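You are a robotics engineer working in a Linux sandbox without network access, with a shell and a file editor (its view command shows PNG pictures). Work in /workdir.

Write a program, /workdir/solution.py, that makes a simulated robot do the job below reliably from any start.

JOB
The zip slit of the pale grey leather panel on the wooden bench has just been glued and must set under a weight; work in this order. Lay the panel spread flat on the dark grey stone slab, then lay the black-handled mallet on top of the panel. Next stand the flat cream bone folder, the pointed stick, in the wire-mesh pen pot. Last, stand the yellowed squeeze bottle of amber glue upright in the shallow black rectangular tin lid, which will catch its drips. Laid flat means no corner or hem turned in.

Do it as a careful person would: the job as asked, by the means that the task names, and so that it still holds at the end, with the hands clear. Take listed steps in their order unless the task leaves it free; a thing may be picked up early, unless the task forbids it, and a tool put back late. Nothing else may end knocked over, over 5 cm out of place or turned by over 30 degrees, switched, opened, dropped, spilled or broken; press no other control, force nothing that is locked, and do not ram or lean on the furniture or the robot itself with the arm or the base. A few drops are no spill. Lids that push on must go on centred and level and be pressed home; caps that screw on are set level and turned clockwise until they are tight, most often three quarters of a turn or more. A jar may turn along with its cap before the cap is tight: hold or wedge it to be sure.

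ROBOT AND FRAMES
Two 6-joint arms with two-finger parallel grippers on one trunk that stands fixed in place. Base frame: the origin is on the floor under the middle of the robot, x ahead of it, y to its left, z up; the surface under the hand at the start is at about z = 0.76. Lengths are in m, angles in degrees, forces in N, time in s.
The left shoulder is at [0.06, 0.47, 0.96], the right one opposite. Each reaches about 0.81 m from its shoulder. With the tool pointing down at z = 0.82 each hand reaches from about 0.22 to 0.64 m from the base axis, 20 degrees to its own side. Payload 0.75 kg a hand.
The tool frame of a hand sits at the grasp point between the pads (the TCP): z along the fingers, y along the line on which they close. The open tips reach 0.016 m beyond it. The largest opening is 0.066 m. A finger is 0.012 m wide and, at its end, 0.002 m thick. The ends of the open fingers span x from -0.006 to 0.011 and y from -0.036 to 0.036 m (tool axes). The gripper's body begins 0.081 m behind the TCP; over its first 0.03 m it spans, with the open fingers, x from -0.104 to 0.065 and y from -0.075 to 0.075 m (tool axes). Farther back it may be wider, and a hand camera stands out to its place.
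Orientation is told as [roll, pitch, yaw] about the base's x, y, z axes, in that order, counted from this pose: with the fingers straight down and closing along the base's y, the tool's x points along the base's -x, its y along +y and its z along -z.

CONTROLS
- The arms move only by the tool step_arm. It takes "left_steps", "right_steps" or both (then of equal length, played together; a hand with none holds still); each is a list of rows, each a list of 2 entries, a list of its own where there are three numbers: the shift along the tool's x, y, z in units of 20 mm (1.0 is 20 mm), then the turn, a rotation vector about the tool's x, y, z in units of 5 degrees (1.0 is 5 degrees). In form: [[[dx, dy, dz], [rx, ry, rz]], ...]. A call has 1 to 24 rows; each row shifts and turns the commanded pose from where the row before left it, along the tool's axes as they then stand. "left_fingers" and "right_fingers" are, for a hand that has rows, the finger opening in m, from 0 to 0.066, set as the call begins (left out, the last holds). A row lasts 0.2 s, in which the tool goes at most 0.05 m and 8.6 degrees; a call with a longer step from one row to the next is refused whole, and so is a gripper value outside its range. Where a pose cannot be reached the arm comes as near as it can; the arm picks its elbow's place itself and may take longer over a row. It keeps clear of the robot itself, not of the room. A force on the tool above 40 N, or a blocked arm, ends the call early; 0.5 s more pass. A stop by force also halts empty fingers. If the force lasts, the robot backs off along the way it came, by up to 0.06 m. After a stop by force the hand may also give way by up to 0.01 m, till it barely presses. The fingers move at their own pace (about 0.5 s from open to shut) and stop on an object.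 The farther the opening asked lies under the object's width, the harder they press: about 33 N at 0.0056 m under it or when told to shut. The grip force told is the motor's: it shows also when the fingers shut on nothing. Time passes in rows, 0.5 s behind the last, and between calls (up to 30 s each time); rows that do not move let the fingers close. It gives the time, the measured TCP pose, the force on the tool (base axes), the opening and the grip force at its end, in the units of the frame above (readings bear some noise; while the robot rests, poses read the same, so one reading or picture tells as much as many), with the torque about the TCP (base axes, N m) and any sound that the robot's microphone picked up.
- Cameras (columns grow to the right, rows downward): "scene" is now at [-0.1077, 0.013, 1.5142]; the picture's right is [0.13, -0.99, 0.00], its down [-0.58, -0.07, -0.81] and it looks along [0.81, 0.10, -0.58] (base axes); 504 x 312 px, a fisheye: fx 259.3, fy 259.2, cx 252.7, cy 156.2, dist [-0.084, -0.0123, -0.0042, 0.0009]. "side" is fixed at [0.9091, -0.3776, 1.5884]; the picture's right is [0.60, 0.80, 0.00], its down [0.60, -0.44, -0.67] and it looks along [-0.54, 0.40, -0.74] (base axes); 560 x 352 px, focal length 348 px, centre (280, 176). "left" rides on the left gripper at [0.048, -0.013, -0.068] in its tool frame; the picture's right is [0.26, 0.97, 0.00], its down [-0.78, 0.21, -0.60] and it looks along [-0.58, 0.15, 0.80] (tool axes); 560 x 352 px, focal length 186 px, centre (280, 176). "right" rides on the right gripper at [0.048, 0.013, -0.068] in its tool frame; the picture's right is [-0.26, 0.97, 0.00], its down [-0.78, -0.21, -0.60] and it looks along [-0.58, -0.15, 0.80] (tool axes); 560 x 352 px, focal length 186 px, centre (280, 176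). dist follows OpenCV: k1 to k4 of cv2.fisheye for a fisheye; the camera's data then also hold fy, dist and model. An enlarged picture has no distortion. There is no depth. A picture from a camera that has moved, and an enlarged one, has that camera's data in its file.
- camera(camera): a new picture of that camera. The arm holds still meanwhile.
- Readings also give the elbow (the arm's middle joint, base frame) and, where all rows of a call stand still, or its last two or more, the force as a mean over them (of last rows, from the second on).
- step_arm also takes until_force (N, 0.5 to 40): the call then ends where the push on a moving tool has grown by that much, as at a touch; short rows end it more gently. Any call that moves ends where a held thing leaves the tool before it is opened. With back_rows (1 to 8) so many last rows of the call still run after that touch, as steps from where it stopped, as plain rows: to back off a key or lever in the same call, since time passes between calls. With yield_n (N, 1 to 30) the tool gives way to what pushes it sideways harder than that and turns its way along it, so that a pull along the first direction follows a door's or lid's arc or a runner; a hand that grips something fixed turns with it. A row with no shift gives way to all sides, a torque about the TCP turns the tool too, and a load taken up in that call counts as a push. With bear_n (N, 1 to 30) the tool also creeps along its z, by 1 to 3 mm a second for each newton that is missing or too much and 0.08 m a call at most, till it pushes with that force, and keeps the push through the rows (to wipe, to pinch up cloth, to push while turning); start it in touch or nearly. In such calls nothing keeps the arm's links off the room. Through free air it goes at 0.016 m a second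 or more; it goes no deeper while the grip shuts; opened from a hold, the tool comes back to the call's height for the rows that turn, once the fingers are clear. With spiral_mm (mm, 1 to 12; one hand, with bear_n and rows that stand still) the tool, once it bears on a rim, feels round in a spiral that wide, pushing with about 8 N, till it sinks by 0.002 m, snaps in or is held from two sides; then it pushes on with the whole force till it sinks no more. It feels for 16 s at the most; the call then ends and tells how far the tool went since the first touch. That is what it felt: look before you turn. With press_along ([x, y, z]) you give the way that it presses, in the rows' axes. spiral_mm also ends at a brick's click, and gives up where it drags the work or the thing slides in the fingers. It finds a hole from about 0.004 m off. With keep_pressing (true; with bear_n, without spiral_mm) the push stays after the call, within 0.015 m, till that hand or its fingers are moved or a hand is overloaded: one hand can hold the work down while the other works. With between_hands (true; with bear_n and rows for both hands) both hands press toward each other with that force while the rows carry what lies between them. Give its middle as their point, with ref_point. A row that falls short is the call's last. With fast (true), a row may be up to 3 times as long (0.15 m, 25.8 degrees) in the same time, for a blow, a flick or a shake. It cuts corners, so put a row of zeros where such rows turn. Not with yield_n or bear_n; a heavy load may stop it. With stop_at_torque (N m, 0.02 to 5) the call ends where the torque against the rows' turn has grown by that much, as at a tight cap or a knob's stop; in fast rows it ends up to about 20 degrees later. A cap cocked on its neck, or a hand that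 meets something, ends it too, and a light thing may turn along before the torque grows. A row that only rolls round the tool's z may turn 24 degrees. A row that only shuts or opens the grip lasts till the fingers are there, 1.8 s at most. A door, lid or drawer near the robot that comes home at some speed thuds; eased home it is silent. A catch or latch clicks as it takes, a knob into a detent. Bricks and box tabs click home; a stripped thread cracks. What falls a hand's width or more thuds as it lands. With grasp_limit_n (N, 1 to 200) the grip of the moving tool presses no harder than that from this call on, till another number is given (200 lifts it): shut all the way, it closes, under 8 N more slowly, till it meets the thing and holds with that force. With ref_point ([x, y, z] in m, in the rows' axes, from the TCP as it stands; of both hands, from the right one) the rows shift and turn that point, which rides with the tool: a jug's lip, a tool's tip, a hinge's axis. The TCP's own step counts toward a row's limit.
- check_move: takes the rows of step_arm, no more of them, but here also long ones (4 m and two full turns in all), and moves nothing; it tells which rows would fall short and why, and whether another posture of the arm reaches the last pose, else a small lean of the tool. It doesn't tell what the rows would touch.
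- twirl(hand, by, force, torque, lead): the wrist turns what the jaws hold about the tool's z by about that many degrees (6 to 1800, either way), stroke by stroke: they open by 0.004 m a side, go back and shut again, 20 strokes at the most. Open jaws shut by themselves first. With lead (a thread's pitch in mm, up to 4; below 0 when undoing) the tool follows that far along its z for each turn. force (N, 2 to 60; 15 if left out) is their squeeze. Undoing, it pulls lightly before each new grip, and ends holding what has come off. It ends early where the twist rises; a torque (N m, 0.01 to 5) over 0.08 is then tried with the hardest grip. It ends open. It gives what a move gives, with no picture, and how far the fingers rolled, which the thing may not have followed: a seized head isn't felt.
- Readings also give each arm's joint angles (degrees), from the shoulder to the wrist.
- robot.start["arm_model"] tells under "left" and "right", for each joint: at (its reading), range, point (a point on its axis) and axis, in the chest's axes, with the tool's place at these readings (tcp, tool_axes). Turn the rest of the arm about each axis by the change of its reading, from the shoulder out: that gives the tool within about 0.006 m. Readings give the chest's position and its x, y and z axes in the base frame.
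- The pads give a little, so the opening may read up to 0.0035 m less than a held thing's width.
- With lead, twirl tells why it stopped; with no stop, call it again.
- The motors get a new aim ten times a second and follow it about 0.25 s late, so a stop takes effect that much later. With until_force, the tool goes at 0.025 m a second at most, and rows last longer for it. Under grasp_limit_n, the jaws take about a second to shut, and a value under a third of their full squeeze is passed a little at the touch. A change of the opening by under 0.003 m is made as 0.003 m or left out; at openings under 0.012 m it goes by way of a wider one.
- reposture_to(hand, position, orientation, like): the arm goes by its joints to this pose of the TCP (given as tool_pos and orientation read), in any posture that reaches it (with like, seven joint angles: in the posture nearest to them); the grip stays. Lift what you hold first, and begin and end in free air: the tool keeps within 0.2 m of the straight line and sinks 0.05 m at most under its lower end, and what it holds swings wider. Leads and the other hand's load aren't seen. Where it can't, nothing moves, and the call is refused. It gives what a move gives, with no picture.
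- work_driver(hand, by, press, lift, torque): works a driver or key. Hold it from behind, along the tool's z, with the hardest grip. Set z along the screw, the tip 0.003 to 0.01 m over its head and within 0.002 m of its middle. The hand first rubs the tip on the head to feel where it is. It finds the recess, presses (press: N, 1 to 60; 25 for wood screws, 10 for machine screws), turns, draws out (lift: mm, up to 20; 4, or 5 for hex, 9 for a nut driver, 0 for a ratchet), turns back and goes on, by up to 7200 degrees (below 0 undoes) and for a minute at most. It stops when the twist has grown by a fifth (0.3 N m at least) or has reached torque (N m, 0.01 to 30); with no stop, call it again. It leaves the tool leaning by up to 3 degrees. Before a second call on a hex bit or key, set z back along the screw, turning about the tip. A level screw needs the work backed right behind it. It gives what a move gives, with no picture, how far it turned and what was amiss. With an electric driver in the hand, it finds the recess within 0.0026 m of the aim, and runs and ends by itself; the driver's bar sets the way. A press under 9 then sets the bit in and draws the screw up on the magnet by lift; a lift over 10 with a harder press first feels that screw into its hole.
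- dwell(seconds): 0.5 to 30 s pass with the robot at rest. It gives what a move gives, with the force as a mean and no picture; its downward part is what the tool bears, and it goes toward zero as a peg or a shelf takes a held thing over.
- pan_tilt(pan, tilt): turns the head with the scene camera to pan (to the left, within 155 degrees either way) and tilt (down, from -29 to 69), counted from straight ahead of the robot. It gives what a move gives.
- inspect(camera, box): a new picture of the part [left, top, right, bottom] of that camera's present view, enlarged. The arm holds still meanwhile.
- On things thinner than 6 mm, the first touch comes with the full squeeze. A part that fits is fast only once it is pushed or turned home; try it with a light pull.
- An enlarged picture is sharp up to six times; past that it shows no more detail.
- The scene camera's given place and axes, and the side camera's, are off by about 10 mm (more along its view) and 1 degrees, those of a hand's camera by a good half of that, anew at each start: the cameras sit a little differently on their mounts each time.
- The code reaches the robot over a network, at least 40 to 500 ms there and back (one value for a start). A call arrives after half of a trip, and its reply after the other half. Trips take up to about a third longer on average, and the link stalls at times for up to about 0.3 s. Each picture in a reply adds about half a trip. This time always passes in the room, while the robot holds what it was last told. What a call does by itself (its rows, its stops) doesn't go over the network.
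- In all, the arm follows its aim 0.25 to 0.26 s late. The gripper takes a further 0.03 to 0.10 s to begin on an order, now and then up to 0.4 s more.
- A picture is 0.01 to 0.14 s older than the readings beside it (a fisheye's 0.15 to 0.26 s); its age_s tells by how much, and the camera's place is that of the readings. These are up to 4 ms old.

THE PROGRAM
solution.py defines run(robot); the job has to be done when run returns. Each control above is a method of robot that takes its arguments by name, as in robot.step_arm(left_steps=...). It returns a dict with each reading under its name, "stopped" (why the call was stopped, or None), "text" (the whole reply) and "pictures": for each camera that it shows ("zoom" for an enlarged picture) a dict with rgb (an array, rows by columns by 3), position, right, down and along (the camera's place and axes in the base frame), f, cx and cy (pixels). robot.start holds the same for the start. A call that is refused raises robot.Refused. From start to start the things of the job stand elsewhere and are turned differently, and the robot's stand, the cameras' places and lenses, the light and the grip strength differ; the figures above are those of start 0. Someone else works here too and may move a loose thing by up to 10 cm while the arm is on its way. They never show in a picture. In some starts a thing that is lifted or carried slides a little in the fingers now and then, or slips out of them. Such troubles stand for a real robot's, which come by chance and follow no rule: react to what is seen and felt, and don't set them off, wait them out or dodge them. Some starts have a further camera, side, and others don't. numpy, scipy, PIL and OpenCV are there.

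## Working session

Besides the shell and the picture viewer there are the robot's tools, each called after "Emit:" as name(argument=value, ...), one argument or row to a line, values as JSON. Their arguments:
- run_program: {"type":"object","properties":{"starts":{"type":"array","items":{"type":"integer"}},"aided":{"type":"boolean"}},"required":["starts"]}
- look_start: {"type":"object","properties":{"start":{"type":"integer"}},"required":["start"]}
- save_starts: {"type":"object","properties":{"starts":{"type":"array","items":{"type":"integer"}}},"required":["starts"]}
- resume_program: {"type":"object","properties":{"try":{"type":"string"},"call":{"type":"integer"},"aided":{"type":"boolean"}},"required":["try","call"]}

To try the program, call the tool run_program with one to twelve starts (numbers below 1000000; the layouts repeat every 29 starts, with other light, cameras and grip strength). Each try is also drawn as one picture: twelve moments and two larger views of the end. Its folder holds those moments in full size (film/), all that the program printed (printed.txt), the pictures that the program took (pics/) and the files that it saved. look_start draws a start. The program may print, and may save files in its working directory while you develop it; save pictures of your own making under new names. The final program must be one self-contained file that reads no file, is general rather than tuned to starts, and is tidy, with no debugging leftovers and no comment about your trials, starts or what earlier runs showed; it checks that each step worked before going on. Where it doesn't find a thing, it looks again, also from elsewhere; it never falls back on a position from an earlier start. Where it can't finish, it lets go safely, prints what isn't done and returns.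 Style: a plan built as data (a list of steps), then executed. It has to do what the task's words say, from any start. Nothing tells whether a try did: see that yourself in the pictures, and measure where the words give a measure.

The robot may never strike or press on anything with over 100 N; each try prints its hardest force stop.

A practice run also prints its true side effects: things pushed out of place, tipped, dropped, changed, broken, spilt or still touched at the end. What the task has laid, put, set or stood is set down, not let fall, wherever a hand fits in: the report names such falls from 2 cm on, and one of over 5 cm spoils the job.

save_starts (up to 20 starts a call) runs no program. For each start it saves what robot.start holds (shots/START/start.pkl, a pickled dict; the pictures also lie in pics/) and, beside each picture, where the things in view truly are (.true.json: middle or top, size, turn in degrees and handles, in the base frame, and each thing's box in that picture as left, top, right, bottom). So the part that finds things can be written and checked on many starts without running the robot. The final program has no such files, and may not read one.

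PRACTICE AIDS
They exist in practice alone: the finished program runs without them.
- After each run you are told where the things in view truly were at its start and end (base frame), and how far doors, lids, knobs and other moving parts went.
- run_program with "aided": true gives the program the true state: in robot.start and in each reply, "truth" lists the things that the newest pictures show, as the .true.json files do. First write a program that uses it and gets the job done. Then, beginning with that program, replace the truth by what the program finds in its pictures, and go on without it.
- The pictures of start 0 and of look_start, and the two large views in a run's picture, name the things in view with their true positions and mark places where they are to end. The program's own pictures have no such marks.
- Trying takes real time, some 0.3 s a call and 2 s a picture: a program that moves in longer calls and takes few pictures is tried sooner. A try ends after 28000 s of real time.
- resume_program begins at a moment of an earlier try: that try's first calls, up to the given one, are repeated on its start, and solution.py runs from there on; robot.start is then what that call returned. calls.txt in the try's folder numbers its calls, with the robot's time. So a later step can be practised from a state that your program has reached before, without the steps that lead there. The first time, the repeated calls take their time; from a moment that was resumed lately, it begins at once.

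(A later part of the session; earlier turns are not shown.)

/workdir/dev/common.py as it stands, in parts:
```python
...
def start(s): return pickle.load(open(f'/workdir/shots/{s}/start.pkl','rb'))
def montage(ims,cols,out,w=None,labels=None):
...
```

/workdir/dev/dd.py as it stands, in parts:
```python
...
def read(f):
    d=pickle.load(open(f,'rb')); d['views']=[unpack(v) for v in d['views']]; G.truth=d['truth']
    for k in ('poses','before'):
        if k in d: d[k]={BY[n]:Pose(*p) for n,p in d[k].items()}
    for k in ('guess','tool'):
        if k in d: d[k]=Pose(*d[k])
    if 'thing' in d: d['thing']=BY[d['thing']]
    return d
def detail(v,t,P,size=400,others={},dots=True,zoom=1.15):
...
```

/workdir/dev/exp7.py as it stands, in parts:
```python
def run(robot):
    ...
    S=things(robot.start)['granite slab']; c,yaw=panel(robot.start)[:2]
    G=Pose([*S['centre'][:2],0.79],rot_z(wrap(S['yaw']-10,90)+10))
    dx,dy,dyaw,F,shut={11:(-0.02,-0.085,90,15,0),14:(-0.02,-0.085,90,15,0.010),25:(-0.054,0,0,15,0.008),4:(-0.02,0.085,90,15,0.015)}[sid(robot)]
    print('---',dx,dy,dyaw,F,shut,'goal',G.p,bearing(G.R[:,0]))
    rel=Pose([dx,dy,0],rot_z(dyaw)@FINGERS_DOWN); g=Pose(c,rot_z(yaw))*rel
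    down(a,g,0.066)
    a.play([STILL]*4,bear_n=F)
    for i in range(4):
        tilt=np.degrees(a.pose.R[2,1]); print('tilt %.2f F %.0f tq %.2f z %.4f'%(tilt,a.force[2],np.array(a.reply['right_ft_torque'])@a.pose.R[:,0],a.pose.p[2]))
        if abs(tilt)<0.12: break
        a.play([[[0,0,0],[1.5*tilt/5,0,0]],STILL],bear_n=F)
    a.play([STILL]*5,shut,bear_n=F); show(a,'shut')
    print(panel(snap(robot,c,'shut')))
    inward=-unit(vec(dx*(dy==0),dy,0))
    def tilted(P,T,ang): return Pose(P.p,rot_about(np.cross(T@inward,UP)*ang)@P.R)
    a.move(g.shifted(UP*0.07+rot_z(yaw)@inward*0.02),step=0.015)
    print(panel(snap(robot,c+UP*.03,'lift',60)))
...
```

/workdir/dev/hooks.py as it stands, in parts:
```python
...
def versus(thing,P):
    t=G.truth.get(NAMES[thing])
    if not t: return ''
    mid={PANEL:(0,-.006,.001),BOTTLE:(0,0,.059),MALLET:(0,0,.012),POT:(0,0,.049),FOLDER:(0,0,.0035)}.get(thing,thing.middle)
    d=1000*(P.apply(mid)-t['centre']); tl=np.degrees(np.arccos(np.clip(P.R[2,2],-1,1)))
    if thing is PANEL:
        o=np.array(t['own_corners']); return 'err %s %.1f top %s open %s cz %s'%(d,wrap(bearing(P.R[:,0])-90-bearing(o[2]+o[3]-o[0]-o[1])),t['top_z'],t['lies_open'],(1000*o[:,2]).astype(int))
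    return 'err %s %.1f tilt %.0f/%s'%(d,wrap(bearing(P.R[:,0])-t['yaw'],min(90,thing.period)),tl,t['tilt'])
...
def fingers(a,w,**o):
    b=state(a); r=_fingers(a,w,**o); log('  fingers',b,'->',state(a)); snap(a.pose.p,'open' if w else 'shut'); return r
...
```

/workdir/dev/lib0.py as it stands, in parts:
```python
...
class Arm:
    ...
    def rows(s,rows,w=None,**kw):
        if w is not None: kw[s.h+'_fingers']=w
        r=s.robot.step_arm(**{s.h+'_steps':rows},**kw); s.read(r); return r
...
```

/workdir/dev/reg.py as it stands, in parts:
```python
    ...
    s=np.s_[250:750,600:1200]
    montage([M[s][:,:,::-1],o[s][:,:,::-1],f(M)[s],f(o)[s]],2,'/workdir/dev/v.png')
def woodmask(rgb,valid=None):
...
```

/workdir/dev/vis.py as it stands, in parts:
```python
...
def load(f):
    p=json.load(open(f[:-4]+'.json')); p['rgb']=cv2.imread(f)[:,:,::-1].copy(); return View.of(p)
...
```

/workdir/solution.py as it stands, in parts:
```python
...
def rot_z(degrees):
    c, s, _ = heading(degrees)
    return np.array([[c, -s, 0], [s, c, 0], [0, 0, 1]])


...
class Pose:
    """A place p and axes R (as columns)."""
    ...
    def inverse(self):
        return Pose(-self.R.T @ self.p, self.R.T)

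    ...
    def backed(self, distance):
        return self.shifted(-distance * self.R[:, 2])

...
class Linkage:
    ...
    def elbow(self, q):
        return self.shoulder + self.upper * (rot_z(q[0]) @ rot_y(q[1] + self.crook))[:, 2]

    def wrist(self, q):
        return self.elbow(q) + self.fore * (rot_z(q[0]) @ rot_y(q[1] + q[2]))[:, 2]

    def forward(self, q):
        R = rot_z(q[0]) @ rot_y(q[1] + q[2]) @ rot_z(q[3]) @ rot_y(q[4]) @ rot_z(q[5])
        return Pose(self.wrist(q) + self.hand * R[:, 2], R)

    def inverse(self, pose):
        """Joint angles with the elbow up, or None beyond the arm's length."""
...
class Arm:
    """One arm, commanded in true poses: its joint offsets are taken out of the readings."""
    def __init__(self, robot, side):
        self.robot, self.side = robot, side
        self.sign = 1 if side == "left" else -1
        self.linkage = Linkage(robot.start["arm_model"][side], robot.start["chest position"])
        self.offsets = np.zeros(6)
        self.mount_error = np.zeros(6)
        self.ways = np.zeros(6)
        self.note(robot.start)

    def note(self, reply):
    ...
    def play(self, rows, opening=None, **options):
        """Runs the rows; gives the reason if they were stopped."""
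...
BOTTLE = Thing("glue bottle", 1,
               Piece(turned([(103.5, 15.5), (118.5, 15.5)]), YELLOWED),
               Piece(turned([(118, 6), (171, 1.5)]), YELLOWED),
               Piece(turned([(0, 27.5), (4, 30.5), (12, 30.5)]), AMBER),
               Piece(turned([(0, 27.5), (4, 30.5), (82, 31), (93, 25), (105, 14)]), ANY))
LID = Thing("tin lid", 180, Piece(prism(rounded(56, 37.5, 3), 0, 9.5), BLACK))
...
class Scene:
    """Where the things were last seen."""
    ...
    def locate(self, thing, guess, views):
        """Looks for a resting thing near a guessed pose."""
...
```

View /workdir/runs/014_start4/film.png

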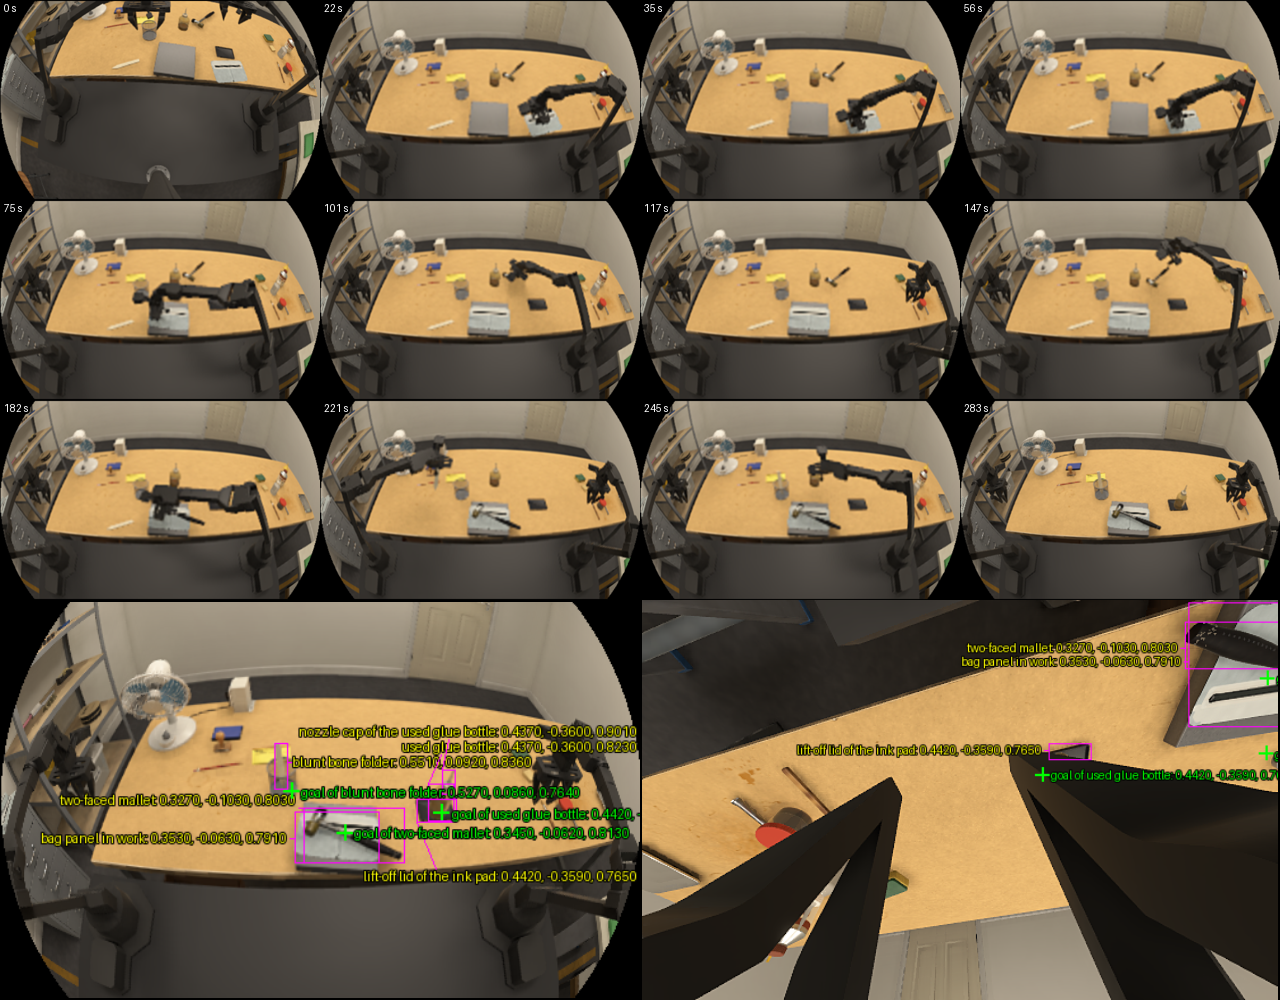

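```bash
cd /workdir && cut -c1-170 runs/014_start4/log.txt | grep -v 'fit#.* 1  ' | head -130
```

```text
9 cal [ 0.8  2.6  7.  -0.   1.1  0.1] [ 1.3 -0.  -0.4 -2.9  1.5 -0.3] [ 1.2  0.1  0.  -2.7 -1.8  1.1]
9 survey d1 missing [] cpu 7
9 STEP bring the panel onto the slab
22    mv 19 r [ 301.5 -287.5  829.5] F[3. 0. 5.] w39.9 off [2.5 0.6 2. ] 0.6 e129
22   fit#8 panel 2  0.95 [ 326. -369.  760.] 100 err [ 1.9 -1.4  0. ] 1.0 top 0.763 open 1.0 cz [761 762 761 761]
24    mv 2 r [ 299.6 -287.9  808.4] F[1. 2. 6.] w39.9 off [ 0.4 -0.1 -1.1] 0.5 e131
24   fit#9 panel 2  0.94 [ 326. -369.  760.] 100 err [ 2.1 -1.4  0. ] 1.0 top 0.763 open 1.0 cz [761 762 761 761]
25    mv 2 r [ 299.2 -289.1  789.9] F[3. 3. 7.] w39.9 off [-0.4 -1.2  0.4] 0.2 e131
26    mv 2 r [ 298.5 -289.4  781.4] F[-2. -3.  7.] w39.9 off [-1.1 -1.5 -1.1] 0.5 e131
27    mv 2 r [ 299.8 -287.6  778. ] F[1. 0. 6.] w39.9 off [ 0.3  0.3 -0.5] 0.3 e131
35   fingers r [ 300.  -287.8  776.8] F[-5. -6. 22.] w40.3 -> r [ 300.1 -285.9  776.6] F[-7. -4. 20.] w5.6
37    ! stopped in row 3 (right hand): the held thing left the tool; the commanded pose is now the measured one
37    mv 7 r [ 298.5 -288.   803. ] F[-4. -2. -1.] w0.0 off [ -1.   -0.1 -57. ] 0.9 e130
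39   fingers r [ 298.5 -288.   803. ] F[-4. -2. -1.] w0.0 -> r [ 298.7 -287.9  803.1] F[-4. -1. -1.] w44.9
44    mv 20 r [ 247.8 -500.2 1046.1] F[ 2.  1. -9.] w44.9 off [-2.2 -0.2 -3.9] 0.8 e121
44 survey d6 missing [] cpu 1
50    mv 18 r [ 315.7 -287.   832.3] F[2. 2. 6.] w39.9 off [ 2.9 -1.7  4.8] 0.9 e127
50   fit#17 panel 2  0.95 [ 334. -368.  760.] 96 err [ 2.3 -1.6  0. ] 1.0 top 0.762 open 1.0 cz [762 761 761 761]
52    mv 2 r [ 313.9 -285.6  808.3] F[2. 3. 7.] w39.9 off [ 0.9 -0.5 -1.2] 0.1 e128
52   fit#18 panel 2  0.96 [ 334. -368.  760.] 96 err [ 2.3 -1.6  0. ] 0.8 top 0.762 open 1.0 cz [762 761 761 761]
53    mv 2 r [ 314.2 -285.5  789.8] F[4. 2. 6.] w39.9 off [ 1.  -0.4  0.3] 0.2 e128
54    mv 2 r [ 313.3 -285.7  781.8] F[4. 1. 6.] w39.9 off [ 0.2 -0.6 -0.7] 0.2 e128
55    mv 2 r [ 312.5 -284.3  778.3] F[1. 3. 6.] w39.9 off [-0.6  0.8 -0.2] 0.3 e128
64   fingers r [ 313.1 -284.   776.7] F[-5. -4. 21.] w40.3 -> r [ 313.9 -283.1  776.7] F[-6. -5. 19.] w4.0
66    mv 7 r [ 309.7 -287.5  851.3] F[ -1.  -0. -11.] w2.0 off [-3.4 -2.4 -8.7] 1.3 e125
70    mv 16 r [ 339.  -102.4  859.8] F[-10. -12.   1.] w2.0 off [ 4.5 -1.9  2.7] 0.7 e99
72    mv 8 r [342.1 -11.5 840.5] F[-10. -16.   1.] w2.0 off [-0.3 -0.7 -1.6] 0.5 e76
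74    mv 5 r [345.6  19.5 828.3] F[-12. -19.   2.] w2.0 off [0.6 0.4 1.1] 0.3 e67
75    mv 3 r [345.3  18.  810.2] F[3. 4. 6.] w2.0 off [ 0.4 -1.1 -1. ] 0.1 e69
77   fingers r [345.3  18.  810.2] F[3. 4. 6.] w2.0 -> r [344.9  17.8 809.1] F[3. 3. 5.] w39.9
79    mv 4 r [342.3   9.2 854.2] F[13. 20. -4.] w39.9 off [-1.8  0.4 -1.9] 0.5 e69
86    mv 18 r [ 244.3 -504.4 1049.8] F[ 3.  0. -8.] w39.9 off [-5.7 -4.4 -0.2] 2.6 e121
86 survey d11 missing [] cpu 3
86 STEP -> True
86 STEP lay the panel flat in the middle of the slab
86 STEP -> True
86 STEP lay the mallet on the panel
96    mv 24 r [ 675.5 -255.8  820.5] F[5. 1. 5.] w30.0 off [-1.7 -4.1 -4.4] 1.5 e66
96   fit#27 mallet 2  0.87 [ 755. -278.  760.] 140 err [ 1.9  2.9 -0. ] -0.5 tilt 0/2
97    mv 2 r [ 688.4 -250.2  811.4] F[-20.  -8.   4.] w30.0 off [ 1.5 -0.8  0.8] 0.5 e63
97   fit#28 mallet 2  0.90 [ 756. -278.  760.] 140 err [ 2.7  3.2 -0. ] 0.0 tilt 0/2
99    mv 2 r [ 699.  -245.3  794.4] F[-25.  -8.   3.] w30.0 off [-0.2  1.1 -0.2] 0.3 e57
100    mv 2 r [ 704.2 -244.4  788.3] F[-26.  -8.   4.] w30.0 off [0.4 0.8 0. ] 0.2 e54
101    mv 2 r [ 706.3 -246.2  784.3] F[-26.  -8.   4.] w30.0 off [ 0.1 -1.7 -0.8] 0.2 e54
102   fingers r [ 706.3 -246.2  784.3] F[-26.  -8.   4.] w30.0 -> r [ 707.1 -245.6  784.7] F[-25.  -8.   4.] w13.5
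104    mv 4 r [ 699.8 -248.8  796.7] F[ 26.   9. -13.] w13.5 off [ -6.4  -4.3 -18.4] 1.8 e55
105    mv 3 r [ 707.8 -244.6  817.7] F[ -0.  -1. -13.] w13.5 off [ 1.6 -0.1  2.6] 0.4 e53
105   fit#29 mallet 2 held 0.92 [ 755. -276.  792.] 140 err [ 2.4  4.1 -1.8] 0.2 tilt 0/1
105   HELD mallet before: err [ 4.5  2.3 -1.3] 0.2 tilt 0/1 after: err [ 2.4  4.1 -1.8] 0.2 tilt 0/1 w13.5
110    ! stopped in row 17 (right hand): the force on the tool passed its limit at 40 N (the readings are from after the stop); the commanded pose is now the measured one
110    mv 29 r [ 654.  -257.8  801.8] F[-19.  -7.  -1.] w13.5 off [ 313.7 -209.   -45.3] 59.7 e72
112   fingers r [ 654.  -257.8  801.8] F[-19.  -7.  -1.] w13.5 -> r [ 655.5 -257.1  803.4] F[-12.  -5.   0.] w45.5
118    mv 24 r [ 248.4 -501.  1050. ] F[11. -1.  5.] w45.5 off [-1.6 -1.   0. ] 1.4 e121
118 survey d17 missing [] cpu 3
128    mv 24 r [ 629.  -263.8  820.2] F[4. 2. 5.] w30.4 off [-6.4  0.8 -8.6] 1.5 e71
128   fit#38 mallet 2  0.91 [ 697. -296.  760.] 134 err [ 2.6  2.2 -0. ] -0.1 tilt 0/2
130    mv 2 r [ 643.2 -263.2  814.4] F[-17.  -5.   3.] w30.4 off [ 1.8 -0.7  1.8] 0.7 e68
130   fit#39 mallet 2  0.96 [ 697. -296.  760.] 134 err [ 2.9  1.7 -0. ] -0.1 tilt 0/2
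131    mv 2 r [ 650.1 -261.2  794.6] F[-22.  -7.   4.] w30.4 off [ 0.2 -1.2 -0. ] 0.3 e65
132    mv 3 r [ 654.3 -257.9  788.2] F[-16.  -7.   4.] w30.4 off [1.2 0.9 0.8] 0.4 e63
134    mv 3 r [ 654.7 -257.3  783.8] F[-14.  -5.   5.] w30.4 off [-0.   0.8  0. ] 0.5 e63
136   fingers r [ 654.7 -257.3  783.8] F[-14.  -5.   5.] w30.4 -> r [ 655.1 -256.9  783.9] F[-18.  -7.   5.] w13.5
137    mv 4 r [ 648.9 -260.1  799.4] F[ -0.  -0. -14.] w13.5 off [ -5.8  -1.9 -14.4] 1.7 e63
139    ! stopped in row 2 (right hand): the held thing left the tool; the commanded pose is now the measured one
139    mv 2 r [ 656.  -255.8  822.8] F[-9. -3. -1.] w0.0 off [1.3 2.4 9. ] 0.6 e62
141   fingers r [ 656.  -255.8  822.8] F[-9. -3. -1.] w0.0 -> r [ 655.9 -255.7  823. ] F[-8. -2. -1.] w44.9
152    mv 24 r [ 245.9 -500.4 1048.4] F[10. -1.  5.] w44.9 off [-4.1 -0.4 -1.6] 1.3 e122
152 survey d22 missing [] cpu 1
163    mv 24 r [ 634.8 -263.9  822.2] F[4. 2. 5.] w30.0 off [-4.2 -1.6 -7.4] 1.2 e59
163   fit#47 mallet 2  0.96 [ 696. -297.  760.] 137 err [ 3.3  2.4 -0. ] -0.4 tilt 0/2
164    mv 2 r [ 645.2 -262.   814.2] F[-22.  -7.   3.] w30.0 off [ 1.2 -0.1  1.6] 0.3 e57
164   fit#48 mallet 2  0.97 [ 696. -296.  760.] 137 err [ 3.3  2.8 -0. ] -0.3 tilt 0/2
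166    mv 2 r [ 651.4 -261.1  793.6] F[-23.  -8.   4.] w30.0 off [ 1.3 -1.1 -0.1] 0.4 e54
167    mv 2 r [ 653.  -259.9  786.2] F[-26.  -9.   2.] w30.0 off [ 0.3 -0.5  0. ] 0.3 e53
168    mv 3 r [ 654.3 -259.3  781.5] F[-25.  -7.   5.] w30.0 off [ 0.5 -0.2 -0.9] 0.2 e52
170   fingers r [ 654.3 -259.3  781.5] F[-25.  -7.   5.] w30.0 -> r [ 655.3 -258.4  781.9] F[-25.  -8.   3.] w13.2
171    mv 4 r [ 648.6 -261.2  799.9] F[ -1.   0. -13.] w13.2 off [ -5.3  -2.1 -12.5] 1.8 e52
172    mv 2 r [ 655.2 -259.2  813.5] F[  0.  -0. -12.] w13.2 off [ 1.3 -0.1  1.1] 0.3 e51
172   fit#49 mallet 2 held 0.96 [ 697. -297.  792.] 137 err [ 2.8  2.5 -1. ] -0.2 tilt 1/1
172   HELD mallet before: err [ 3.6  2.6 -1.7] -0.5 tilt 0/1 after: err [ 2.8  2.5 -1. ] -0.2 tilt 1/1 w13.2
182    mv 25 r [349.5 -61.2 841.8] F[2. 2. 3.] w13.5 off [ 3.9 -8.1 -2.6] 3.4 e67
182   fit#50 panel 2  0.89 [347. -65. 790.] 83 err [ 0.7 -0.4 -0. ] -0.7 top 0.801 open 1.0 cz [791 792 791 791]
182   fit#51 mallet 2 held 0.95 [ 328. -116.  820.] 66 err [ 2.2 -1.1  0.2] -0.2 tilt 4/6
182   HELD mallet before: err [3.4 0.9 0.8] -0.1 tilt 3/6 after: err [ 2.2 -1.1  0.2] -0.2 tilt 4/6 w13.5
184    mv 2 r [352.7 -49.  832.6] F[-11. -20.  -2.] w13.5 off [0.9 3.6 1.8] 0.6 e63
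186    mv 4 r [349.5 -54.7 819.2] F[2. 4. 3.] w13.5 off [-2.2 -2.1 -1.6] 0.5 e65
187    mv 4 r [353.5 -51.3 815.7] F[-11. -19.   1.] w13.5 off [1.7 1.3 2.9] 0.2 e64
190   fingers r [353.5 -51.3 815.7] F[-11. -19.   1.] w13.5 -> r [354.1 -51.  815.8] F[-4. -8. -2.] w30.4
191    mv 4 r [344.3 -41.2 861.6] F[ 0. -1. -8.] w30.4 off [ 0.2 -1.9 -0.7] 0.3 e59
199    mv 16 r [ 245.2 -501.7 1040.9] F[ 3.  1. -9.] w30.4 off [-4.8 -1.7 -9.1] 3.5 e122
199 survey d30 missing [] cpu 1
199 STEP -> True
199 STEP stand the bone folder in the pen pot
205    mv 14 l [343.1 133.5 820.4] F[ 3. -3.  5.] w34.0 off [ 1.   7.5 -5.1] 1.8 e82
205   fit#59 folder 2  1.00 [316. 193. 760.] 112 err [-0.4  0.   0.5] 0.8 tilt 0/0
206    mv 2 l [341.  130.6 806.8] F[ 2. -3.  5.] w34.0 off [ 0.5 -0.2 -1.2] 0.3 e84
206   fit#60 folder 2  1.00 [316. 193. 760.] 112 err [-0.3 -0.2  0.5] 0.8 tilt 0/0
208    mv 2 l [337.6 134.1 789.7] F[ 2. -4.  5.] w34.0 off [-1.2 -1.   1.1] 0.3 e86
209    mv 3 l [338.2 137.5 780. ] F[ 0. -1.  5.] w34.0 off [ 0.1  0.6 -0.9] 0.5 e86
210    mv 2 l [339.3 138.1 776.9] F[ 3. -3.  8.] w34.0 off [ 1.5  0.3 -0.1] 0.3 e86
212   fingers l [339.3 138.1 776.9] F[ 3. -3.  8.] w34.0 -> l [337.3 137.3 776.8] F[-2.  1.  8.] w17.5
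214    mv 4 l [337.3 137.3 804.4] F[-1.  1. -9.] w17.5 off [-0.4 -0.5 -2.6] 0.2 e86
214    mv 1 l [337.3 138.8 806.9] F[ 11. -14.  -8.] w17.5 off [-0.5  1.  -0.1] 0.4 e86
214   fit#61 folder 2 held 1.00 [315. 195. 789.] 112 err [-1.1 -0.2 -2. ] -0.1 tilt 1/0
214   HELD folder before: err [-0.9 -1.2 -0.3] -0.1 tilt 0/0 after: err [-1.1 -0.2 -2. ] -0.1 tilt 1/0 w17.5
223    mv 31 l [ 554.6   96.2 1022.6] F[-14.  20.  -3.] w17.5 off [-0.2  1.2  4.3] 0.5 e58
223   fit#62 pen pot 2  1.00 [530.  88. 760.] 1 err [ 3.2  2.  -0. ] 0.2 tilt 0/0
223   fit#63 folder 2 held 0.98 [555.  96. 960.] -163 err [-0.4  2.2  0. ] -0.6 tilt 74/74
223   HELD folder before: err [ 0.7  2.3 -0.5] -0.8 tilt 76/74 after: err [-0.4  2.2  0. ] -0.6 tilt 74/74 w17.5
227    mv 14 l [554.6  96.6 914.2] F[ 3. -4.  6.] w17.5 off [-0.4  1.8 -1. ] 0.3 e66
228    mv 3 l [556.6  93.3 906.1] F[-13.  18.   2.] w17.5 off [ 1.6 -1.6  0.9] 0.3 e65
230    mv 5 l [556.1  93.8 901.4] F[  9. -12.   8.] w17.5 off [ 1.1 -1.   4.2] 0.8 e66
231    mv 2 l [556.1  94.8 901.2] F[ 12. -13.   7.] w17.5 off [ 1.1 -0.   2. ] 0.8 e66
232   fingers l [556.1  94.8 901.2] F[ 12. -13.   7.] w17.5 -> l [551.9  97.4 892.8] F[-1.  3.  4.] w34.3
234    mv 4 l [514.6  83.1 923.5] F[ 14. -19.  -5.] w34.3 off [ 1.1 -0.  -1.1] 0.3 e71
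238    mv 15 l [ 248.2  502.4 1050.2] F[ 3. -2. -8.] w34.3 off [-1.8  2.4  0.2] 3.0 e122
238   fit#70 folder 1 held 0.97 [552.  94. 838.] -160 err [-2.1  1.3  2.6] 0.5 tilt 73/73
238 survey d38 missing [] cpu 1
238 STEP -> True
238 STEP stand the glue bottle in the tin lid
245    mv 15 r [ 578.7 -121.2  909.2] F[3. 1. 6.] w56.4 off [ 0.1 -3.7 -3.4] 1.4 e77
245   fit#71 glue bottle 2  0.98 [ 619. -110.  760.] -3 err [3.8 1.5 0. ] 0.1 tilt 0/0
247    mv 2 r [ 591.4 -114.   901.5] F[-16. -12.   0.] w56.4 off [0.2 0.9 1.4] 0.3 e73
247   fit#72 glue bottle 2  0.98 [ 619. -111.  760.] -3 err [3.7 1.5 0. ] 0.3 tilt 0/0
248    mv 2 r [ 605.3 -112.   886.1] F[-17. -12.   3.] w56.4 off [ 0.1  0.7 -0.1] 0.2 e69
249    mv 2 r [ 611.7 -111.8  880.4] F[-16. -13.   3.] w56.4 off [ 0.8  0.  -0.3] 0.3 e68
250    mv 2 r [ 613.5 -110.8  878.4] F[-17. -13.   3.] w56.4 off [-0.3  0.5  0.5] 0.3 e67
252   fingers r [ 613.5 -110.8  878.4] F[-17. -13.   3.] w56.4 -> r [ 614.3 -110.4  878.9] F[-8. -6.  4.] w30.0
254    mv 4 r [ 612.1 -114.2  898.4] F[ -0.   0. -10.] w30.0 off [-1.6 -2.8 -9.5] 1.0 e66
255    mv 2 r [ 614.3 -112.4  907.8] F[  1.  -1. -10.] w30.0 off [ 0.6 -1.1 -0.1] 0.4 e65
```

```bash
cd /workdir && cut -c1-150 runs/014_start4/log.txt | tail -n +140 | head -24; echo; sed -n '/STEP lay the mallet/,/STEP stand the bone/p' runs/014_start14/log.txt | grep -B1 -A1 -E 'stopped' | cut -c1-120
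```

```text
250    mv 2 r [ 613.5 -110.8  878.4] F[-17. -13.   3.] w56.4 off [-0.3  0.5  0.5] 0.3 e67
252   fingers r [ 613.5 -110.8  878.4] F[-17. -13.   3.] w56.4 -> r [ 614.3 -110.4  878.9] F[-8. -6.  4.] w30.0
254    mv 4 r [ 612.1 -114.2  898.4] F[ -0.   0. -10.] w30.0 off [-1.6 -2.8 -9.5] 1.0 e66
255    mv 2 r [ 614.3 -112.4  907.8] F[  1.  -1. -10.] w30.0 off [ 0.6 -1.1 -0.1] 0.4 e65
255   fit#73 glue bottle 2 held 0.98 [ 618. -113.  790.] -3 err [ 2.6  1.7 -0.2] -0.1 tilt 0/0
255   HELD glue bottle before: err [ 3.3  2.4 -0.1] -0.1 tilt 0/0 after: err [ 2.6  1.7 -0.2] -0.1 tilt 0/0 w30.0
260    mv 20 r [ 450.  -352.5  916.2] F[10.  7. -6.] w30.0 off [-0.2  1.3  4.3] 1.2 e95
260   fit#74 tin lid 2  0.53 [ 454. -359.  760.] 90 err [ 8.9 -1.1 -0.3] 0.2 tilt 0/0
262   fingers r [ 450.  -352.5  916.2] F[10.  7. -6.] w30.0 -> r [ 449.7 -354.   916.7] F[ 8.  6. -5.] w44.9
266    mv 15 r [ 248.3 -501.5 1049.9] F[ 3.  1. -9.] w44.9 off [-1.7 -1.5 -0.1] 1.3 e121
266   fit#78 tin lid 1  0.65 [ 450. -359.  760.] 90 err [ 8.5 -0.4 -0.3] 0.1 tilt 0/0
266   fit#79 glue bottle 1  0.01 [ 624. -121.  760.] -3 err [187.3 239.3  -4. ] 0.3 tilt 0/0
266   fit#81 tin lid 1  0.43 [333. -91. 792.] 84 err [-108.8  267.5   31.7] -6.1 tilt 0/0
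266   fit#82 tin lid 1  0.43 [ 469. -341.  760.] 0 err [26.9 17.8 -0.3] 0.4 tilt 0/0
266   fit#83 tin lid 1  0.40 [542.  65. 760.] 121 err [100.  424.1  -0.3] 31.3 tilt 0/0
266   fit#84 glue bottle 1  0.97 [ 444. -362.  760.] 1 err [ 7.  -2.1 -4. ] 0.2 tilt 0/0
266 survey d45 missing ['tin lid'] cpu 2
266   fit#89 glue bottle 1  0.96 [ 444. -362.  760.] 5 err [ 6.9 -2.  -4. ] -0.3 tilt 0/0
266   fit#91 tin lid 1  0.43 [333. -92. 792.] 84 err [-108.8  267.3   31.7] -6.1 tilt 0/0
266   fit#92 tin lid 1  0.58 [ 469. -341.  760.] 0 err [26.9 17.8 -0.3] 0.4 tilt 0/0
266   fit#93 tin lid 1  0.41 [542.  65. 760.] 121 err [ 99.9 424.2  -0.3] 31.3 tilt 0/0
266 survey d46 missing ['tin lid'] cpu 2
266   fit#98 glue bottle 1  0.95 [ 444. -362.  760.] 2 err [ 7.1 -2.  -4. ] 0.1 tilt 0/0
266   fit#100 tin lid 1  0.45 [333. -91. 792.] 84 err [-108.8  267.8   31.7] -6.1 tilt 0/0

96    mv 4 r [ 652.9 -114.2  786.8] F[  9.   5. -18.] w13.4 off [ -6.1  -5.6 -28.6] 2.7 e52
97    ! stopped in row 4 (right hand): the force on the tool passed its limit at 40 N (the readings are from after the s
98    mv 4 r [ 653.6 -111.9  791.7] F[ 16.   9. -16.] w13.4 off [ -5.4  -3.3 -23.7] 2.4 e51
--
98   HELD mallet before: err [-0.6  3.9 -1.3] 0.1 tilt 2/2 after: err [-0.   3.7 -0. ] 0.3 tilt 2/2 w13.4
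99    ! stopped in row 2 (right hand): the force on the tool passed its limit at 40 N (the readings are from after the s
101    ! stopped in row 5 (right hand): the force on the tool passed its limit at 40 N (the readings are from after the 
103    ! stopped in row 6 (right hand): the force on the tool passed its limit at 40 N (the readings are from after the 
105    ! stopped in row 6 (right hand): the force on the tool passed its limit at 40 N (the readings are from after the 
105    mv 18 r [ 643.4 -114.5  789.5] F[2. 3. 1.] w13.3 off [ 255.3 -133.6  -57.9] 32.0 e52
--
134   HELD mallet before: err [-0.8  3.4 -1.5] -0.3 tilt 0/2 after: err [-0.   3.3  0.1] 0.3 tilt 2/2 w13.4
138    ! stopped in row 13 (right hand): the force on the tool passed its limit at 40 N (the readings are from after the
138    mv 21 r [ 590.9 -125.2  820.4] F[-11.  -9.  -1.] w13.4 off [ 202.8 -144.3  -27. ] 27.1 e75
```

```bash
cd /workdir && grep -n -E '^ *[0-9]+' runs/014_start14/calls.txt | awk '$0 ~ /fingers/' | cut -c1-100 | head -8; head -3 runs/014_start14/calls.txt | cut -c1-200; grep -m3 -n 'fingers' runs/014_start14/log.txt | cut -c1-140; cat dev/ids.json | tr ',' '\n' | grep -E ': (14|4)$'; cat dev/common.py | head -20
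```

```text
1 1.3 s pan_tilt
2 2.4 s dwell
3 2.5 s camera
11:29   fingers r [ 296.  -134.   776.4] F[-8. -8. 21.] w40.0 -> r [ 297.4 -132.   776.2] F[-2. -4. 21.] w2.1
17:41   fingers r [385.1  68.3 809.2] F[6. 7. 7.] w2.1 -> r [384.9  68.7 807.7] F[8. 8. 7.] w40.0
48:94   fingers r [ 658.2 -108.8  784.6] F[-20. -13.   5.] w30.2 -> r [ 658.8 -108.5  784.1] F[-23. -15.   4.] w13.4
 "0.2838_0.0605_1.0673": 4
 "0.2758_0.09_1.0525": 14
import json,glob,pickle,numpy as np,cv2
def truth(s):
    out={}
    for f in glob.glob(f'/workdir/shots/{s}/pics/*.true.json'):
        for t in json.load(open(f))['things']:
            k=t['name']+('/top' if 'top' in t else '')
            out[k]=t
    return out
def start(s): return pickle.load(open(f'/workdir/shots/{s}/start.pkl','rb'))
def montage(ims,cols,out,w=None,labels=None):
    ims=[cv2.imread(i) if isinstance(i,str) else i for i in ims]
    if w: ims=[cv2.resize(i,(w,int(i.shape[0]*w/i.shape[1])),interpolation=cv2.INTER_AREA) for i in ims]
    H=max(i.shape[0] for i in ims);W=max(i.shape[1] for i in ims)
    n=(len(ims)+cols-1)//cols
    M=np.zeros((n*H,cols*W,3),np.uint8)
    for k,i in enumerate(ims):
        if i.ndim==2: i=cv2.cvtColor(i,cv2.COLOR_GRAY2BGR)
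        M[k//cols*H:k//cols*H+i.shape[0],k%cols*W:k%cols*W+i.shape[1]]=i
        if labels: cv2.putText(M,str(labels[k]),(k%cols*W+3,k//cols*H+14),0,0.5,(0,255,0),1)
    cv2.imwrite(out,M)
```

```bash
cd /workdir && awk '$2>90 && $2<98' runs/014_start14/calls.txt
cat > dev/exp11.py <<'E'
def run(robot):
    st=pickle.load(open('/workdir/shots/14/start.pkl','rb'))
    print(list(robot.start)[:40])
    for k in ('arm_model','chest position'): robot.start.setdefault(k,st[k])
    a=Arm(robot,'right'); L=a.linkage
    def tau():
        q=a.read_joints; P=L.forward(q); F=a.force; T=np.array(a.reply['right_ft_torque']); ax=rot_z(q[0])[:,1]
        return [-(np.cross(P.p-c,F)+T)@-ax for c in (L.shoulder,L.elbow(q))]
    def show(n): print(n,a.read_joints[1:3].round(1),(1000*a.read.p).round(),a.force.round(),np.round(tau(),1),(a.reply['stopped'] or '')[:18],round(a.reply['time'],1))
    cmd=[a.read_joints.copy()]
    def jog(ds,de,n,name=''):
        q=a.read_joints.copy(); R=a.read.R; rows=[]; last=Pose(L.wrist(q),R)
        for i in range(n):
            q[1]+=ds/n; q[2]+=de/n; P=Pose(L.wrist(q),R); c=last.inverse()*P; last=P; rows.append([(c.p/.02).tolist(),[0,0,0]])
        a.play(rows); show('jog %s %s'%(ds,de))
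    def rep(ds,de):
        q=a.read_joints.copy(); q[1]+=ds; q[2]+=de; P=Pose(L.wrist(q),a.read.R).backed(-L.hand)
        try: a.note(robot.reposture_to(hand='right',position=P.p.tolist(),orientation=a.reply['right_orientation'])); show('rep')
        except robot.Refused as e: print(e)
    show('0')
    for i in range(6): jog(-1,-1,2)
    jog(-2,0,3)
    for i in range(4): jog(1,1,2)
    jog(-4,-4,5)
    rep(-14,28); print(a.reply['text'][:200])
    for i in range(4): jog(-2,4,8)
    jog(-6,12,4)
E
cat src/*.py dev/hooks.py dev/exp11.py > solution.py
```

```text
75 90.2 s step_arm
76 91.2 s step_arm
77 92.2 s step_arm
78 94.0 s step_arm
79 94.0 s inspect
80 95.5 s step_arm
81 96.7 s step_arm
```

Emit:
resume_program(
  try="014_start14",
  call=78,
)

```text
start 14: the program ran to its end; ended at 118 s after 18 calls; force stops 1, the hardest at 40 N; side effects: mallet is still touched; picture: runs/015_start14/film.png
truly, at the start (base frame, m): bag panel in work middle [0.33, -0.217, 0.761], its own corners [[0.241, -0.134, 0.761], [0.272, -0.323, 0.762], [0.403, -0.302, 0.761], [0.372, -0.113, 0.761]], 100% lying open; granite slab top [0.401, 0.009, 0.789], turned -88.0 degrees; two-faced mallet middle [0.678, -0.161, 0.772], turned 14.0 degrees; blunt bone folder middle [0.331, 0.145, 0.763], turned 7.0 degrees; pen pot top [0.524, 0.27, 0.764], turned 180.0 degrees; used glue bottle middle [0.612, 0.051, 0.819], turned 10.0 degrees; ink pad lid top [0.464, -0.193, 0.764], turned -89.0 degrees; lift-off lid of the ink pad middle [0.464, -0.193, 0.765], turned -89.0 degrees; granite slab middle [0.401, 0.009, 0.775], turned -88.0 degrees; nozzle cap of the used glue bottle middle [0.612, 0.051, 0.898], turned 10.0 degrees; pen pot middle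 [0.524, 0.27, 0.809], turned 180.0 degrees
truly, at the end (base frame, m): bag panel in work middle [0.405, 0.007, 0.791], its own corners [[0.334, 0.103, 0.791], [0.332, -0.089, 0.792], [0.464, -0.088, 0.791], [0.459, 0.104, 0.791]], 100% lying open; granite slab top [0.401, 0.009, 0.789], turned -88.0 degrees; two-faced mallet middle [0.541, -0.25, 0.772], turned 14.0 degrees; blunt bone folder middle [0.331, 0.145, 0.763], turned 7.0 degrees; pen pot top [0.524, 0.27, 0.764], turned 180.0 degrees; used glue bottle middle [0.612, 0.051, 0.819], turned 10.0 degrees; ink pad lid top [0.445, -0.199, 0.764], turned -76.0 degrees; lift-off lid of the ink pad middle [0.445, -0.199, 0.765], turned -76.0 degrees; granite slab middle [0.401, 0.009, 0.775], turned -88.0 degrees; nozzle cap of the used glue bottle middle [0.612, 0.051, 0.898], turned 10.0 degrees; pen pot middle [0.524, 0.27, 0.809], turned 180.0 degrees
['stopped', 'text', 'time', 'left_tool_pos', 'left_orientation', 'left_ft_force', 'left_mean force', 'left_ft_torque', 'left_gripper_width', 'left_grip_force', 'left_joint angles', 'left_elbow', 'right_tool_pos', 'right_orientation', 'right_ft_force', 'right_mean force', 'right_ft_torque', 'right_gripper_width', 'right_grip_force', 'right_joint angles', 'right_elbow', "right joints allow a turn about the tool's z of", 'chest position', 'chest axes', 'head pan, tilt', 'pictures', 'arm_model']
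0 [61.4 51.7] [653. -99. 784.] [-23. -14.   5.] [0.8 4.8]  94.0
jog -1 -1 [61.4 50.9] [ 652. -100.  785.] [-11.  -8.  -3.] [3.7 4.2]  95.0
jog -1 -1 [61.5 50.4] [ 651. -101.  785.] [-3. -2. -7.] [4.8 3.2]  95.9
jog -1 -1 [61.5 49.2] [ 650. -102.  788.] [ -3.  -2. -10.] [7.2 4.6]  96.9
jog -1 -1 [61.4 48.1] [ 650. -102.  792.] [  5.   3. -16.] [9.7 4.6]  97.9
jog -1 -1 [61.4 47. ] [ 649. -103.  795.] [ 13.   8. -20.] [10.9  3.7]  98.8
jog -1 -1 [61.4 45.9] [ 648. -103.  799.] [ 21.  15. -23.] [11.7  2.5]  99.8
jog -2 0 [61.2 46. ] [ 646. -105.  799.] [-5. -4. -1.] [1.8 2.2] stopped in row 3 ( 100.8
jog 1 1 [62.1 46.2] [ 648. -104.  790.] [4. 2. 2.] [-1.7 -1.5]  101.8
jog 1 1 [62.4 47. ] [ 649. -104.  785.] [7. 4. 7.] [-5.6 -4.4]  102.8
jog 1 1 [62.6 47.5] [ 651. -102.  784.] [ 4.  2. 13.] [-9.4 -5.9]  103.8
jog 1 1 [62.6 48.3] [ 653. -101.  782.] [ 1.  1. 19.] [-13.2  -7.7]  104.7
jog -4 -4 [62.7 45.7] [ 645. -105.  784.] [-8. -5. -6.] [5.6 4.5]  106.3
rep [49.5 72.9] [ 596. -136.  784.] [19. 14.  3.] [-5.9 -8.6]  107.6
time: 107.6
left_tool_pos: [0.2472, 0.502, 1.0439]
left_orientation: [-3.9, -1.5, -1.6]
left_ft_force: [-0.4, -0.1, 0.0]
left_ft_torque: [0.04, 0.05, 0.01]
left_gripper_width: 0.04
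left_grip_force: 0.
jog -2 4 [47.5 77. ] [ 586. -142.  784.] [20. 13.  2.] [-5.4 -8.7]  109.8
jog -2 4 [45.7 80.7] [ 577. -148.  783.] [20. 13.  1.] [-4.6 -8.2]  112.0
jog -2 4 [43.8 84.6] [ 567. -155.  783.] [18. 12. -0.] [-3.5 -7.3]  114.2
jog -2 4 [41.8 88.7] [ 555. -163.  782.] [18. 11.  1.] [-3.9 -7.6]  116.3
jog -6 12 [ 36.  100.7] [ 519. -186.  783.] [15. 10. -1.] [-2.1 -6.1]  117.7
```

```bash
cd /workdir && for s in 14 17 25; do sed -n '/STEP lay the mallet/,/STEP stand the bone/p' runs/014_start$s/log.txt | grep -A2 -E 'fingers.*w13..$' | grep -E 'mv|fingers' | sed 's/fingers.*->//' | cut -c1-100; echo; done; grep -n -m3 -i "joints allow" -r runs/015_start14/*.txt | head -2; python - <<'E'
import pickle
st=pickle.load(open('/workdir/shots/14/start.pkl','rb')); print(st['arm_model']['right']['range'])
E
```

```text
94    r [ 658.8 -108.5  784.1] F[-23. -15.   4.] w13.4
96    mv 4 r [ 652.9 -114.2  786.8] F[  9.   5. -18.] w13.4 off [ -6.1  -5.6 -28.6] 2.7 e52
132    r [ 644.4 -115.7  785. ] F[-18. -13.   5.] w13.4
133    mv 4 r [ 638.1 -119.1  797.4] F[ 22.  16. -14.] w13.4 off [ -6.   -3.7 -18. ] 1.6 e61
134    mv 3 r [ 645.2 -114.6  817.8] F[  0.  -0. -13.] w13.4 off [1.1 0.8 2.4] 0.2 e59
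161    r [ 594.6 -124.6  783. ] F[-14. -11.   5.] w13.4
162    mv 4 r [ 590.7 -126.4  799.5] F[  1.   0. -12.] w13.4 off [ -5.   -2.4 -14.3] 1.9 e60
163    mv 2 r [ 595.7 -122.4  815.9] F[ 10.   7. -12.] w13.4 off [0.1 1.6 2.1] 0.4 e60

100    r [615.4 -55.3 783.5] F[-18. -17.   7.] w13.7
101    mv 4 r [608.3 -61.1 792.1] F[ 17.  16. -14.] w13.7 off [ -6.3  -4.9 -19.7] 1.9 e54
103    mv 3 r [616.4 -54.4 816.5] F[  0.  -0. -12.] w13.7 off [1.9 1.8 4.7] 0.4 e52

119    r [ 686.9 -255.7  784.4] F[-9. -2.  4.] w13.3
121    mv 4 r [ 680.2 -258.9  799.4] F[ 24.  10. -14.] w13.3 off [ -6.4  -3.1 -15.4] 1.8 e63
123    mv 3 r [ 686.7 -256.   815. ] F[  3.   2. -12.] w13.3 off [ 0.1 -0.2  0.2] 0.2 e62

runs/015_start14/printed.txt:1:['stopped', 'text', 'time', 'left_tool_pos', 'left_orientation', 'left_ft_force', 'left_mean force', 'left_ft_torque', 'left_gripper_width', 'left_grip_force', 'left_joint angles', 'left_elbow', 'right_tool_pos', 'right_orientation', 'right_ft_force', 'right_mean force', 'right_ft_torque', 'right_gripper_width', 'right_grip_force', 'right_joint angles', 'right_elbow', "right joints allow a turn about the tool's z of", 'chest position', 'chest axes', 'head pan, tilt', 'pictures', 'arm_model']
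[[-175.0, 175.0], [-104.0, 70.0], [0.0, 0.0], [2.0, 178.0], [-175.0, 175.0], [-105.0, 126.0], [-175.0, 175.0]]
```

```bash
cd /workdir && python - <<'E'
s=open('dev/exp11.py').read()
s=s.replace("    print(list(robot.start)[:40])\n","")
s=s.replace("-(np.cross(P.p-c,F)+T)@-ax","np.cross(L.wrist(q)-c,F)@ax")
s=s.replace("(1000*a.read.p).round(),a.force.round(),","'r%.0f z%.0f F%.0f'%(1000*np.hypot(*(a.read.p-L.shoulder)[:2]),1000*a.read.p[2],np.linalg.norm(a.force)),").replace(",round(a.reply['time'],1)","")
s=s[:s.index("    show('0')")]+'''    show('0')
    jog(-5,-3,5); jog(0,0,10)
    for i in range(3):
        jog(4,3,4); jog(-1,3,4); jog(-4.5,-3,5)
    jog(-3,-1,3); jog(-3,-1,1)
    for i in range(5): jog(-2,4,8)
    jog(-3,0,3)
    jog(8,-16,16)
    jog(-8,16,8)
'''
open('dev/exp11.py','w').write(s)
E
cat src/*.py dev/hooks.py dev/exp11.py > solution.py
```

```text
(no output)
```

Emit:
resume_program(
  try="014_start14",
  call=78,
)

```text
start 14: the program ran to its end; ended at 129 s after 21 calls; force stops 3, the hardest at 40 N; side effects: mallet is still touched; picture: runs/016_start14/film.png
truly, at the start (base frame, m): bag panel in work middle [0.33, -0.217, 0.761], its own corners [[0.241, -0.134, 0.761], [0.272, -0.323, 0.762], [0.403, -0.302, 0.761], [0.372, -0.113, 0.761]], 100% lying open; granite slab top [0.401, 0.009, 0.789], turned -88.0 degrees; two-faced mallet middle [0.678, -0.161, 0.772], turned 14.0 degrees; blunt bone folder middle [0.331, 0.145, 0.763], turned 7.0 degrees; pen pot top [0.524, 0.27, 0.764], turned 180.0 degrees; used glue bottle middle [0.612, 0.051, 0.819], turned 10.0 degrees; ink pad lid top [0.464, -0.193, 0.764], turned -89.0 degrees; lift-off lid of the ink pad middle [0.464, -0.193, 0.765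], turned -89.0 degrees; granite slab middle [0.401, 0.009, 0.775], turned -88.0 degrees; nozzle cap of the used glue bottle middle [0.612, 0.051, 0.898], turned 10.0 degrees; pen pot middle [0.524, 0.27, 0.809], turned 180.0 degrees
truly, at the end (base frame, m): bag panel in work middle [0.405, 0.007, 0.791], its own corners [[0.334, 0.103, 0.791], [0.332, -0.089, 0.792], [0.464, -0.088, 0.791], [0.459, 0.104, 0.791]], 100% lying open; granite slab top [0.401, 0.009, 0.789], turned -88.0 degrees; two-faced mallet middle [0.606, -0.202, 0.845], turned 17.0 degrees; blunt bone folder middle [0.331, 0.145, 0.763], turned 7.0 degrees; pen pot top [0.524, 0.27, 0.764], turned 180.0 degrees; used glue bottle middle [0.612, 0.051, 0.819], turned 10.0 degrees; ink pad lid top [0.464, -0.193, 0.764], turned -89.0 degrees; lift-off lid of the ink pad middle [0.464, -0.193, 0.765], turned -89.0 degrees; nozzle cap of the used glue bottle middle [0.612, 0.051, 0.898], turned 10.0 degrees; granite slab middle [0.401, 0.009, 0.775], turned -88.0 degrees; pen pot middle [0.524, 0.27, 0.809], turned 180.0 degrees
0 [61.4 51.7] r699 z784 F28 [-2.2  1.8] 
jog -5 -3 [61.2 48.9] r691 z788 F24 [11.1  4.1] 
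jog 0 0 [61.1 48.7] r692 z790 F25 [10.4  3.5] 
jog 4 3 [61.1 49.4] r692 z788 F21 [0.7 2.4] stopped in row 3 (
jog -1 3 [60.7 51.1] r690 z784 F30 [ 1.1 -2.6] 
jog -4.5 -3 [59.9 49.3] r680 z791 F25 [10.9  3.8] 
jog 4 3 [59.9 50. ] r682 z791 F2 [1.3 0.6] stopped in row 3 (
jog -1 3 [59.6 51.9] r678 z785 F29 [ 1.5 -2.3] 
jog -4.5 -3 [57.  49.9] r673 z815 F12 [6.9 3.4] 
jog 4 3 [58.  51.8] r679 z801 F5 [-1. -1.] 
jog -1 3 [58.1 54.7] r672 z785 F20 [ 1.  -1.7] 
jog -4.5 -3 [55.5 52.8] r668 z815 F13 [7.2 3.6] 
jog -3 -1 [52.4 52. ] r666 z850 F12 [7.  3.4] 
jog -3 -1 [51.6 51.2] r660 z858 F31 [13.2  4.3] 
jog -2 4 [51.5 51.5] r659 z858 F10 [0.2 1.1] stopped in row 3 (
jog -2 4 [51.5 55.2] r647 z835 F29 [ 5.1 -0.6] 
jog -2 4 [50.2 58.8] r639 z829 F33 [ 6.4 -0.6] 
jog -2 4 [48.1 62.9] r630 z829 F31 [ 6.  -0.9] 
jog -2 4 [45.8 67.2] r620 z830 F29 [ 6.5 -0.5] 
jog -3 0 [42.7 67.4] r617 z858 F24 [6.7 0.4] 
jog 8 -16 [48.  51.8] r653 z890 F30 [-0.8  2.7] 
jog -8 16 [42.7 67.6] r616 z857 F29 [ 6.  -0.8]
```

```bash
cd /workdir && python - <<'E'
s=open('dev/exp11.py').read()
s=s[:s.index("    show('0')")]+'''    show('0')
    for i in range(4): jog(-2,4,3)
    a.fingers(0.03); jog(-12,-3,6)
    jog(10,-22,12); jog(3,-12,8)
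    rep(-20,40); print(a.reply['stopped'],a.reply['time'])
    rep(18,-40); print(a.reply['stopped'],a.reply['time'])
    rep(-20,40); print(a.reply['stopped'],a.reply['time'])
'''
open('dev/exp11.py','w').write(s)
E
cat src/*.py dev/hooks.py dev/exp11.py > solution.py
cat > dev/lidtest.py <<'E'
exec(open('/workdir/dev/dd.py').read())
ims=[]
for f in sorted(glob.glob(sys.argv[1])):
    d=read(f); g=sorted(glob.glob(os.path.dirname(f)+'/d*.pkl')); b=read(g[g.index(f)-1]); d=read(f)
    held=d['tool']*b['tool'].inverse()*b['guess']
    sc=Scene(None,None); sc.poses=dict(d['poses']); sc.poses[BOTTLE]=held
    print(f,'before',versus(LID,d['guess']))
    for vs in (d['views'],d['views'][:1],d['views'][1:]):
        ok=sc.locate(LID,d['guess'],vs); print('   ',ok,'%.2f'%sc.support.get(LID,0),versus(LID,sc[LID]))
    ims+=[detail(v,LID,d['guess'],300,{BOTTLE:held},zoom=1.5) for v in d['views']]
montage(ims,4,'/workdir/dev/v.png')
E
python dev/lidtest.py 'runs/014_*/d*_lid.pkl'
```

```text
runs/014_start14/d042_lid.pkl before err [ 1.5  2.5 -0.2] 1.2 tilt 0/0
    True 1.00 err [ 5.4  3.9 -0.2] 0.3 tilt 0/0
    True 1.00 err [ 5.4  3.9 -0.2] 0.3 tilt 0/0
    False 1.00 err [ 5.4  3.9 -0.2] 0.3 tilt 0/0
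runs/014_start17/d045_lid.pkl before err [ 1.2 -4.8 -0.3] -1.4 tilt 0/0
    True 0.95 err [ 0.2 -3.8 -0.2] -0.8 tilt 0/0
    True 0.96 err [ 1.2 -5.8 -0.3] -0.8 tilt 0/0
    True 1.00 err [-0.3 -3.1 -0.2] -0.2 tilt 0/0
runs/014_start25/d030_lid.pkl before err [ 5.   4.1 -0.2] 1.7 tilt 0/0
    True 0.96 err [10.   3.7 -0.2] 1.3 tilt 0/0
    True 0.96 err [10.   3.7 -0.2] 1.3 tilt 0/0
    False 0.96 err [10.   3.7 -0.2] 1.3 tilt 0/0
runs/014_start4/d043_lid.pkl before err [ 6.2 -0.8 -0.3] 0.5 tilt 0/0
    True 0.84 err [ 8.9 -1.  -0.3] 0.2 tilt 0/0
    True 0.84 err [ 8.9 -1.  -0.3] 0.2 tilt 0/0
    False 0.84 err [ 8.9 -1.  -0.3] 0.2 tilt 0/0
```

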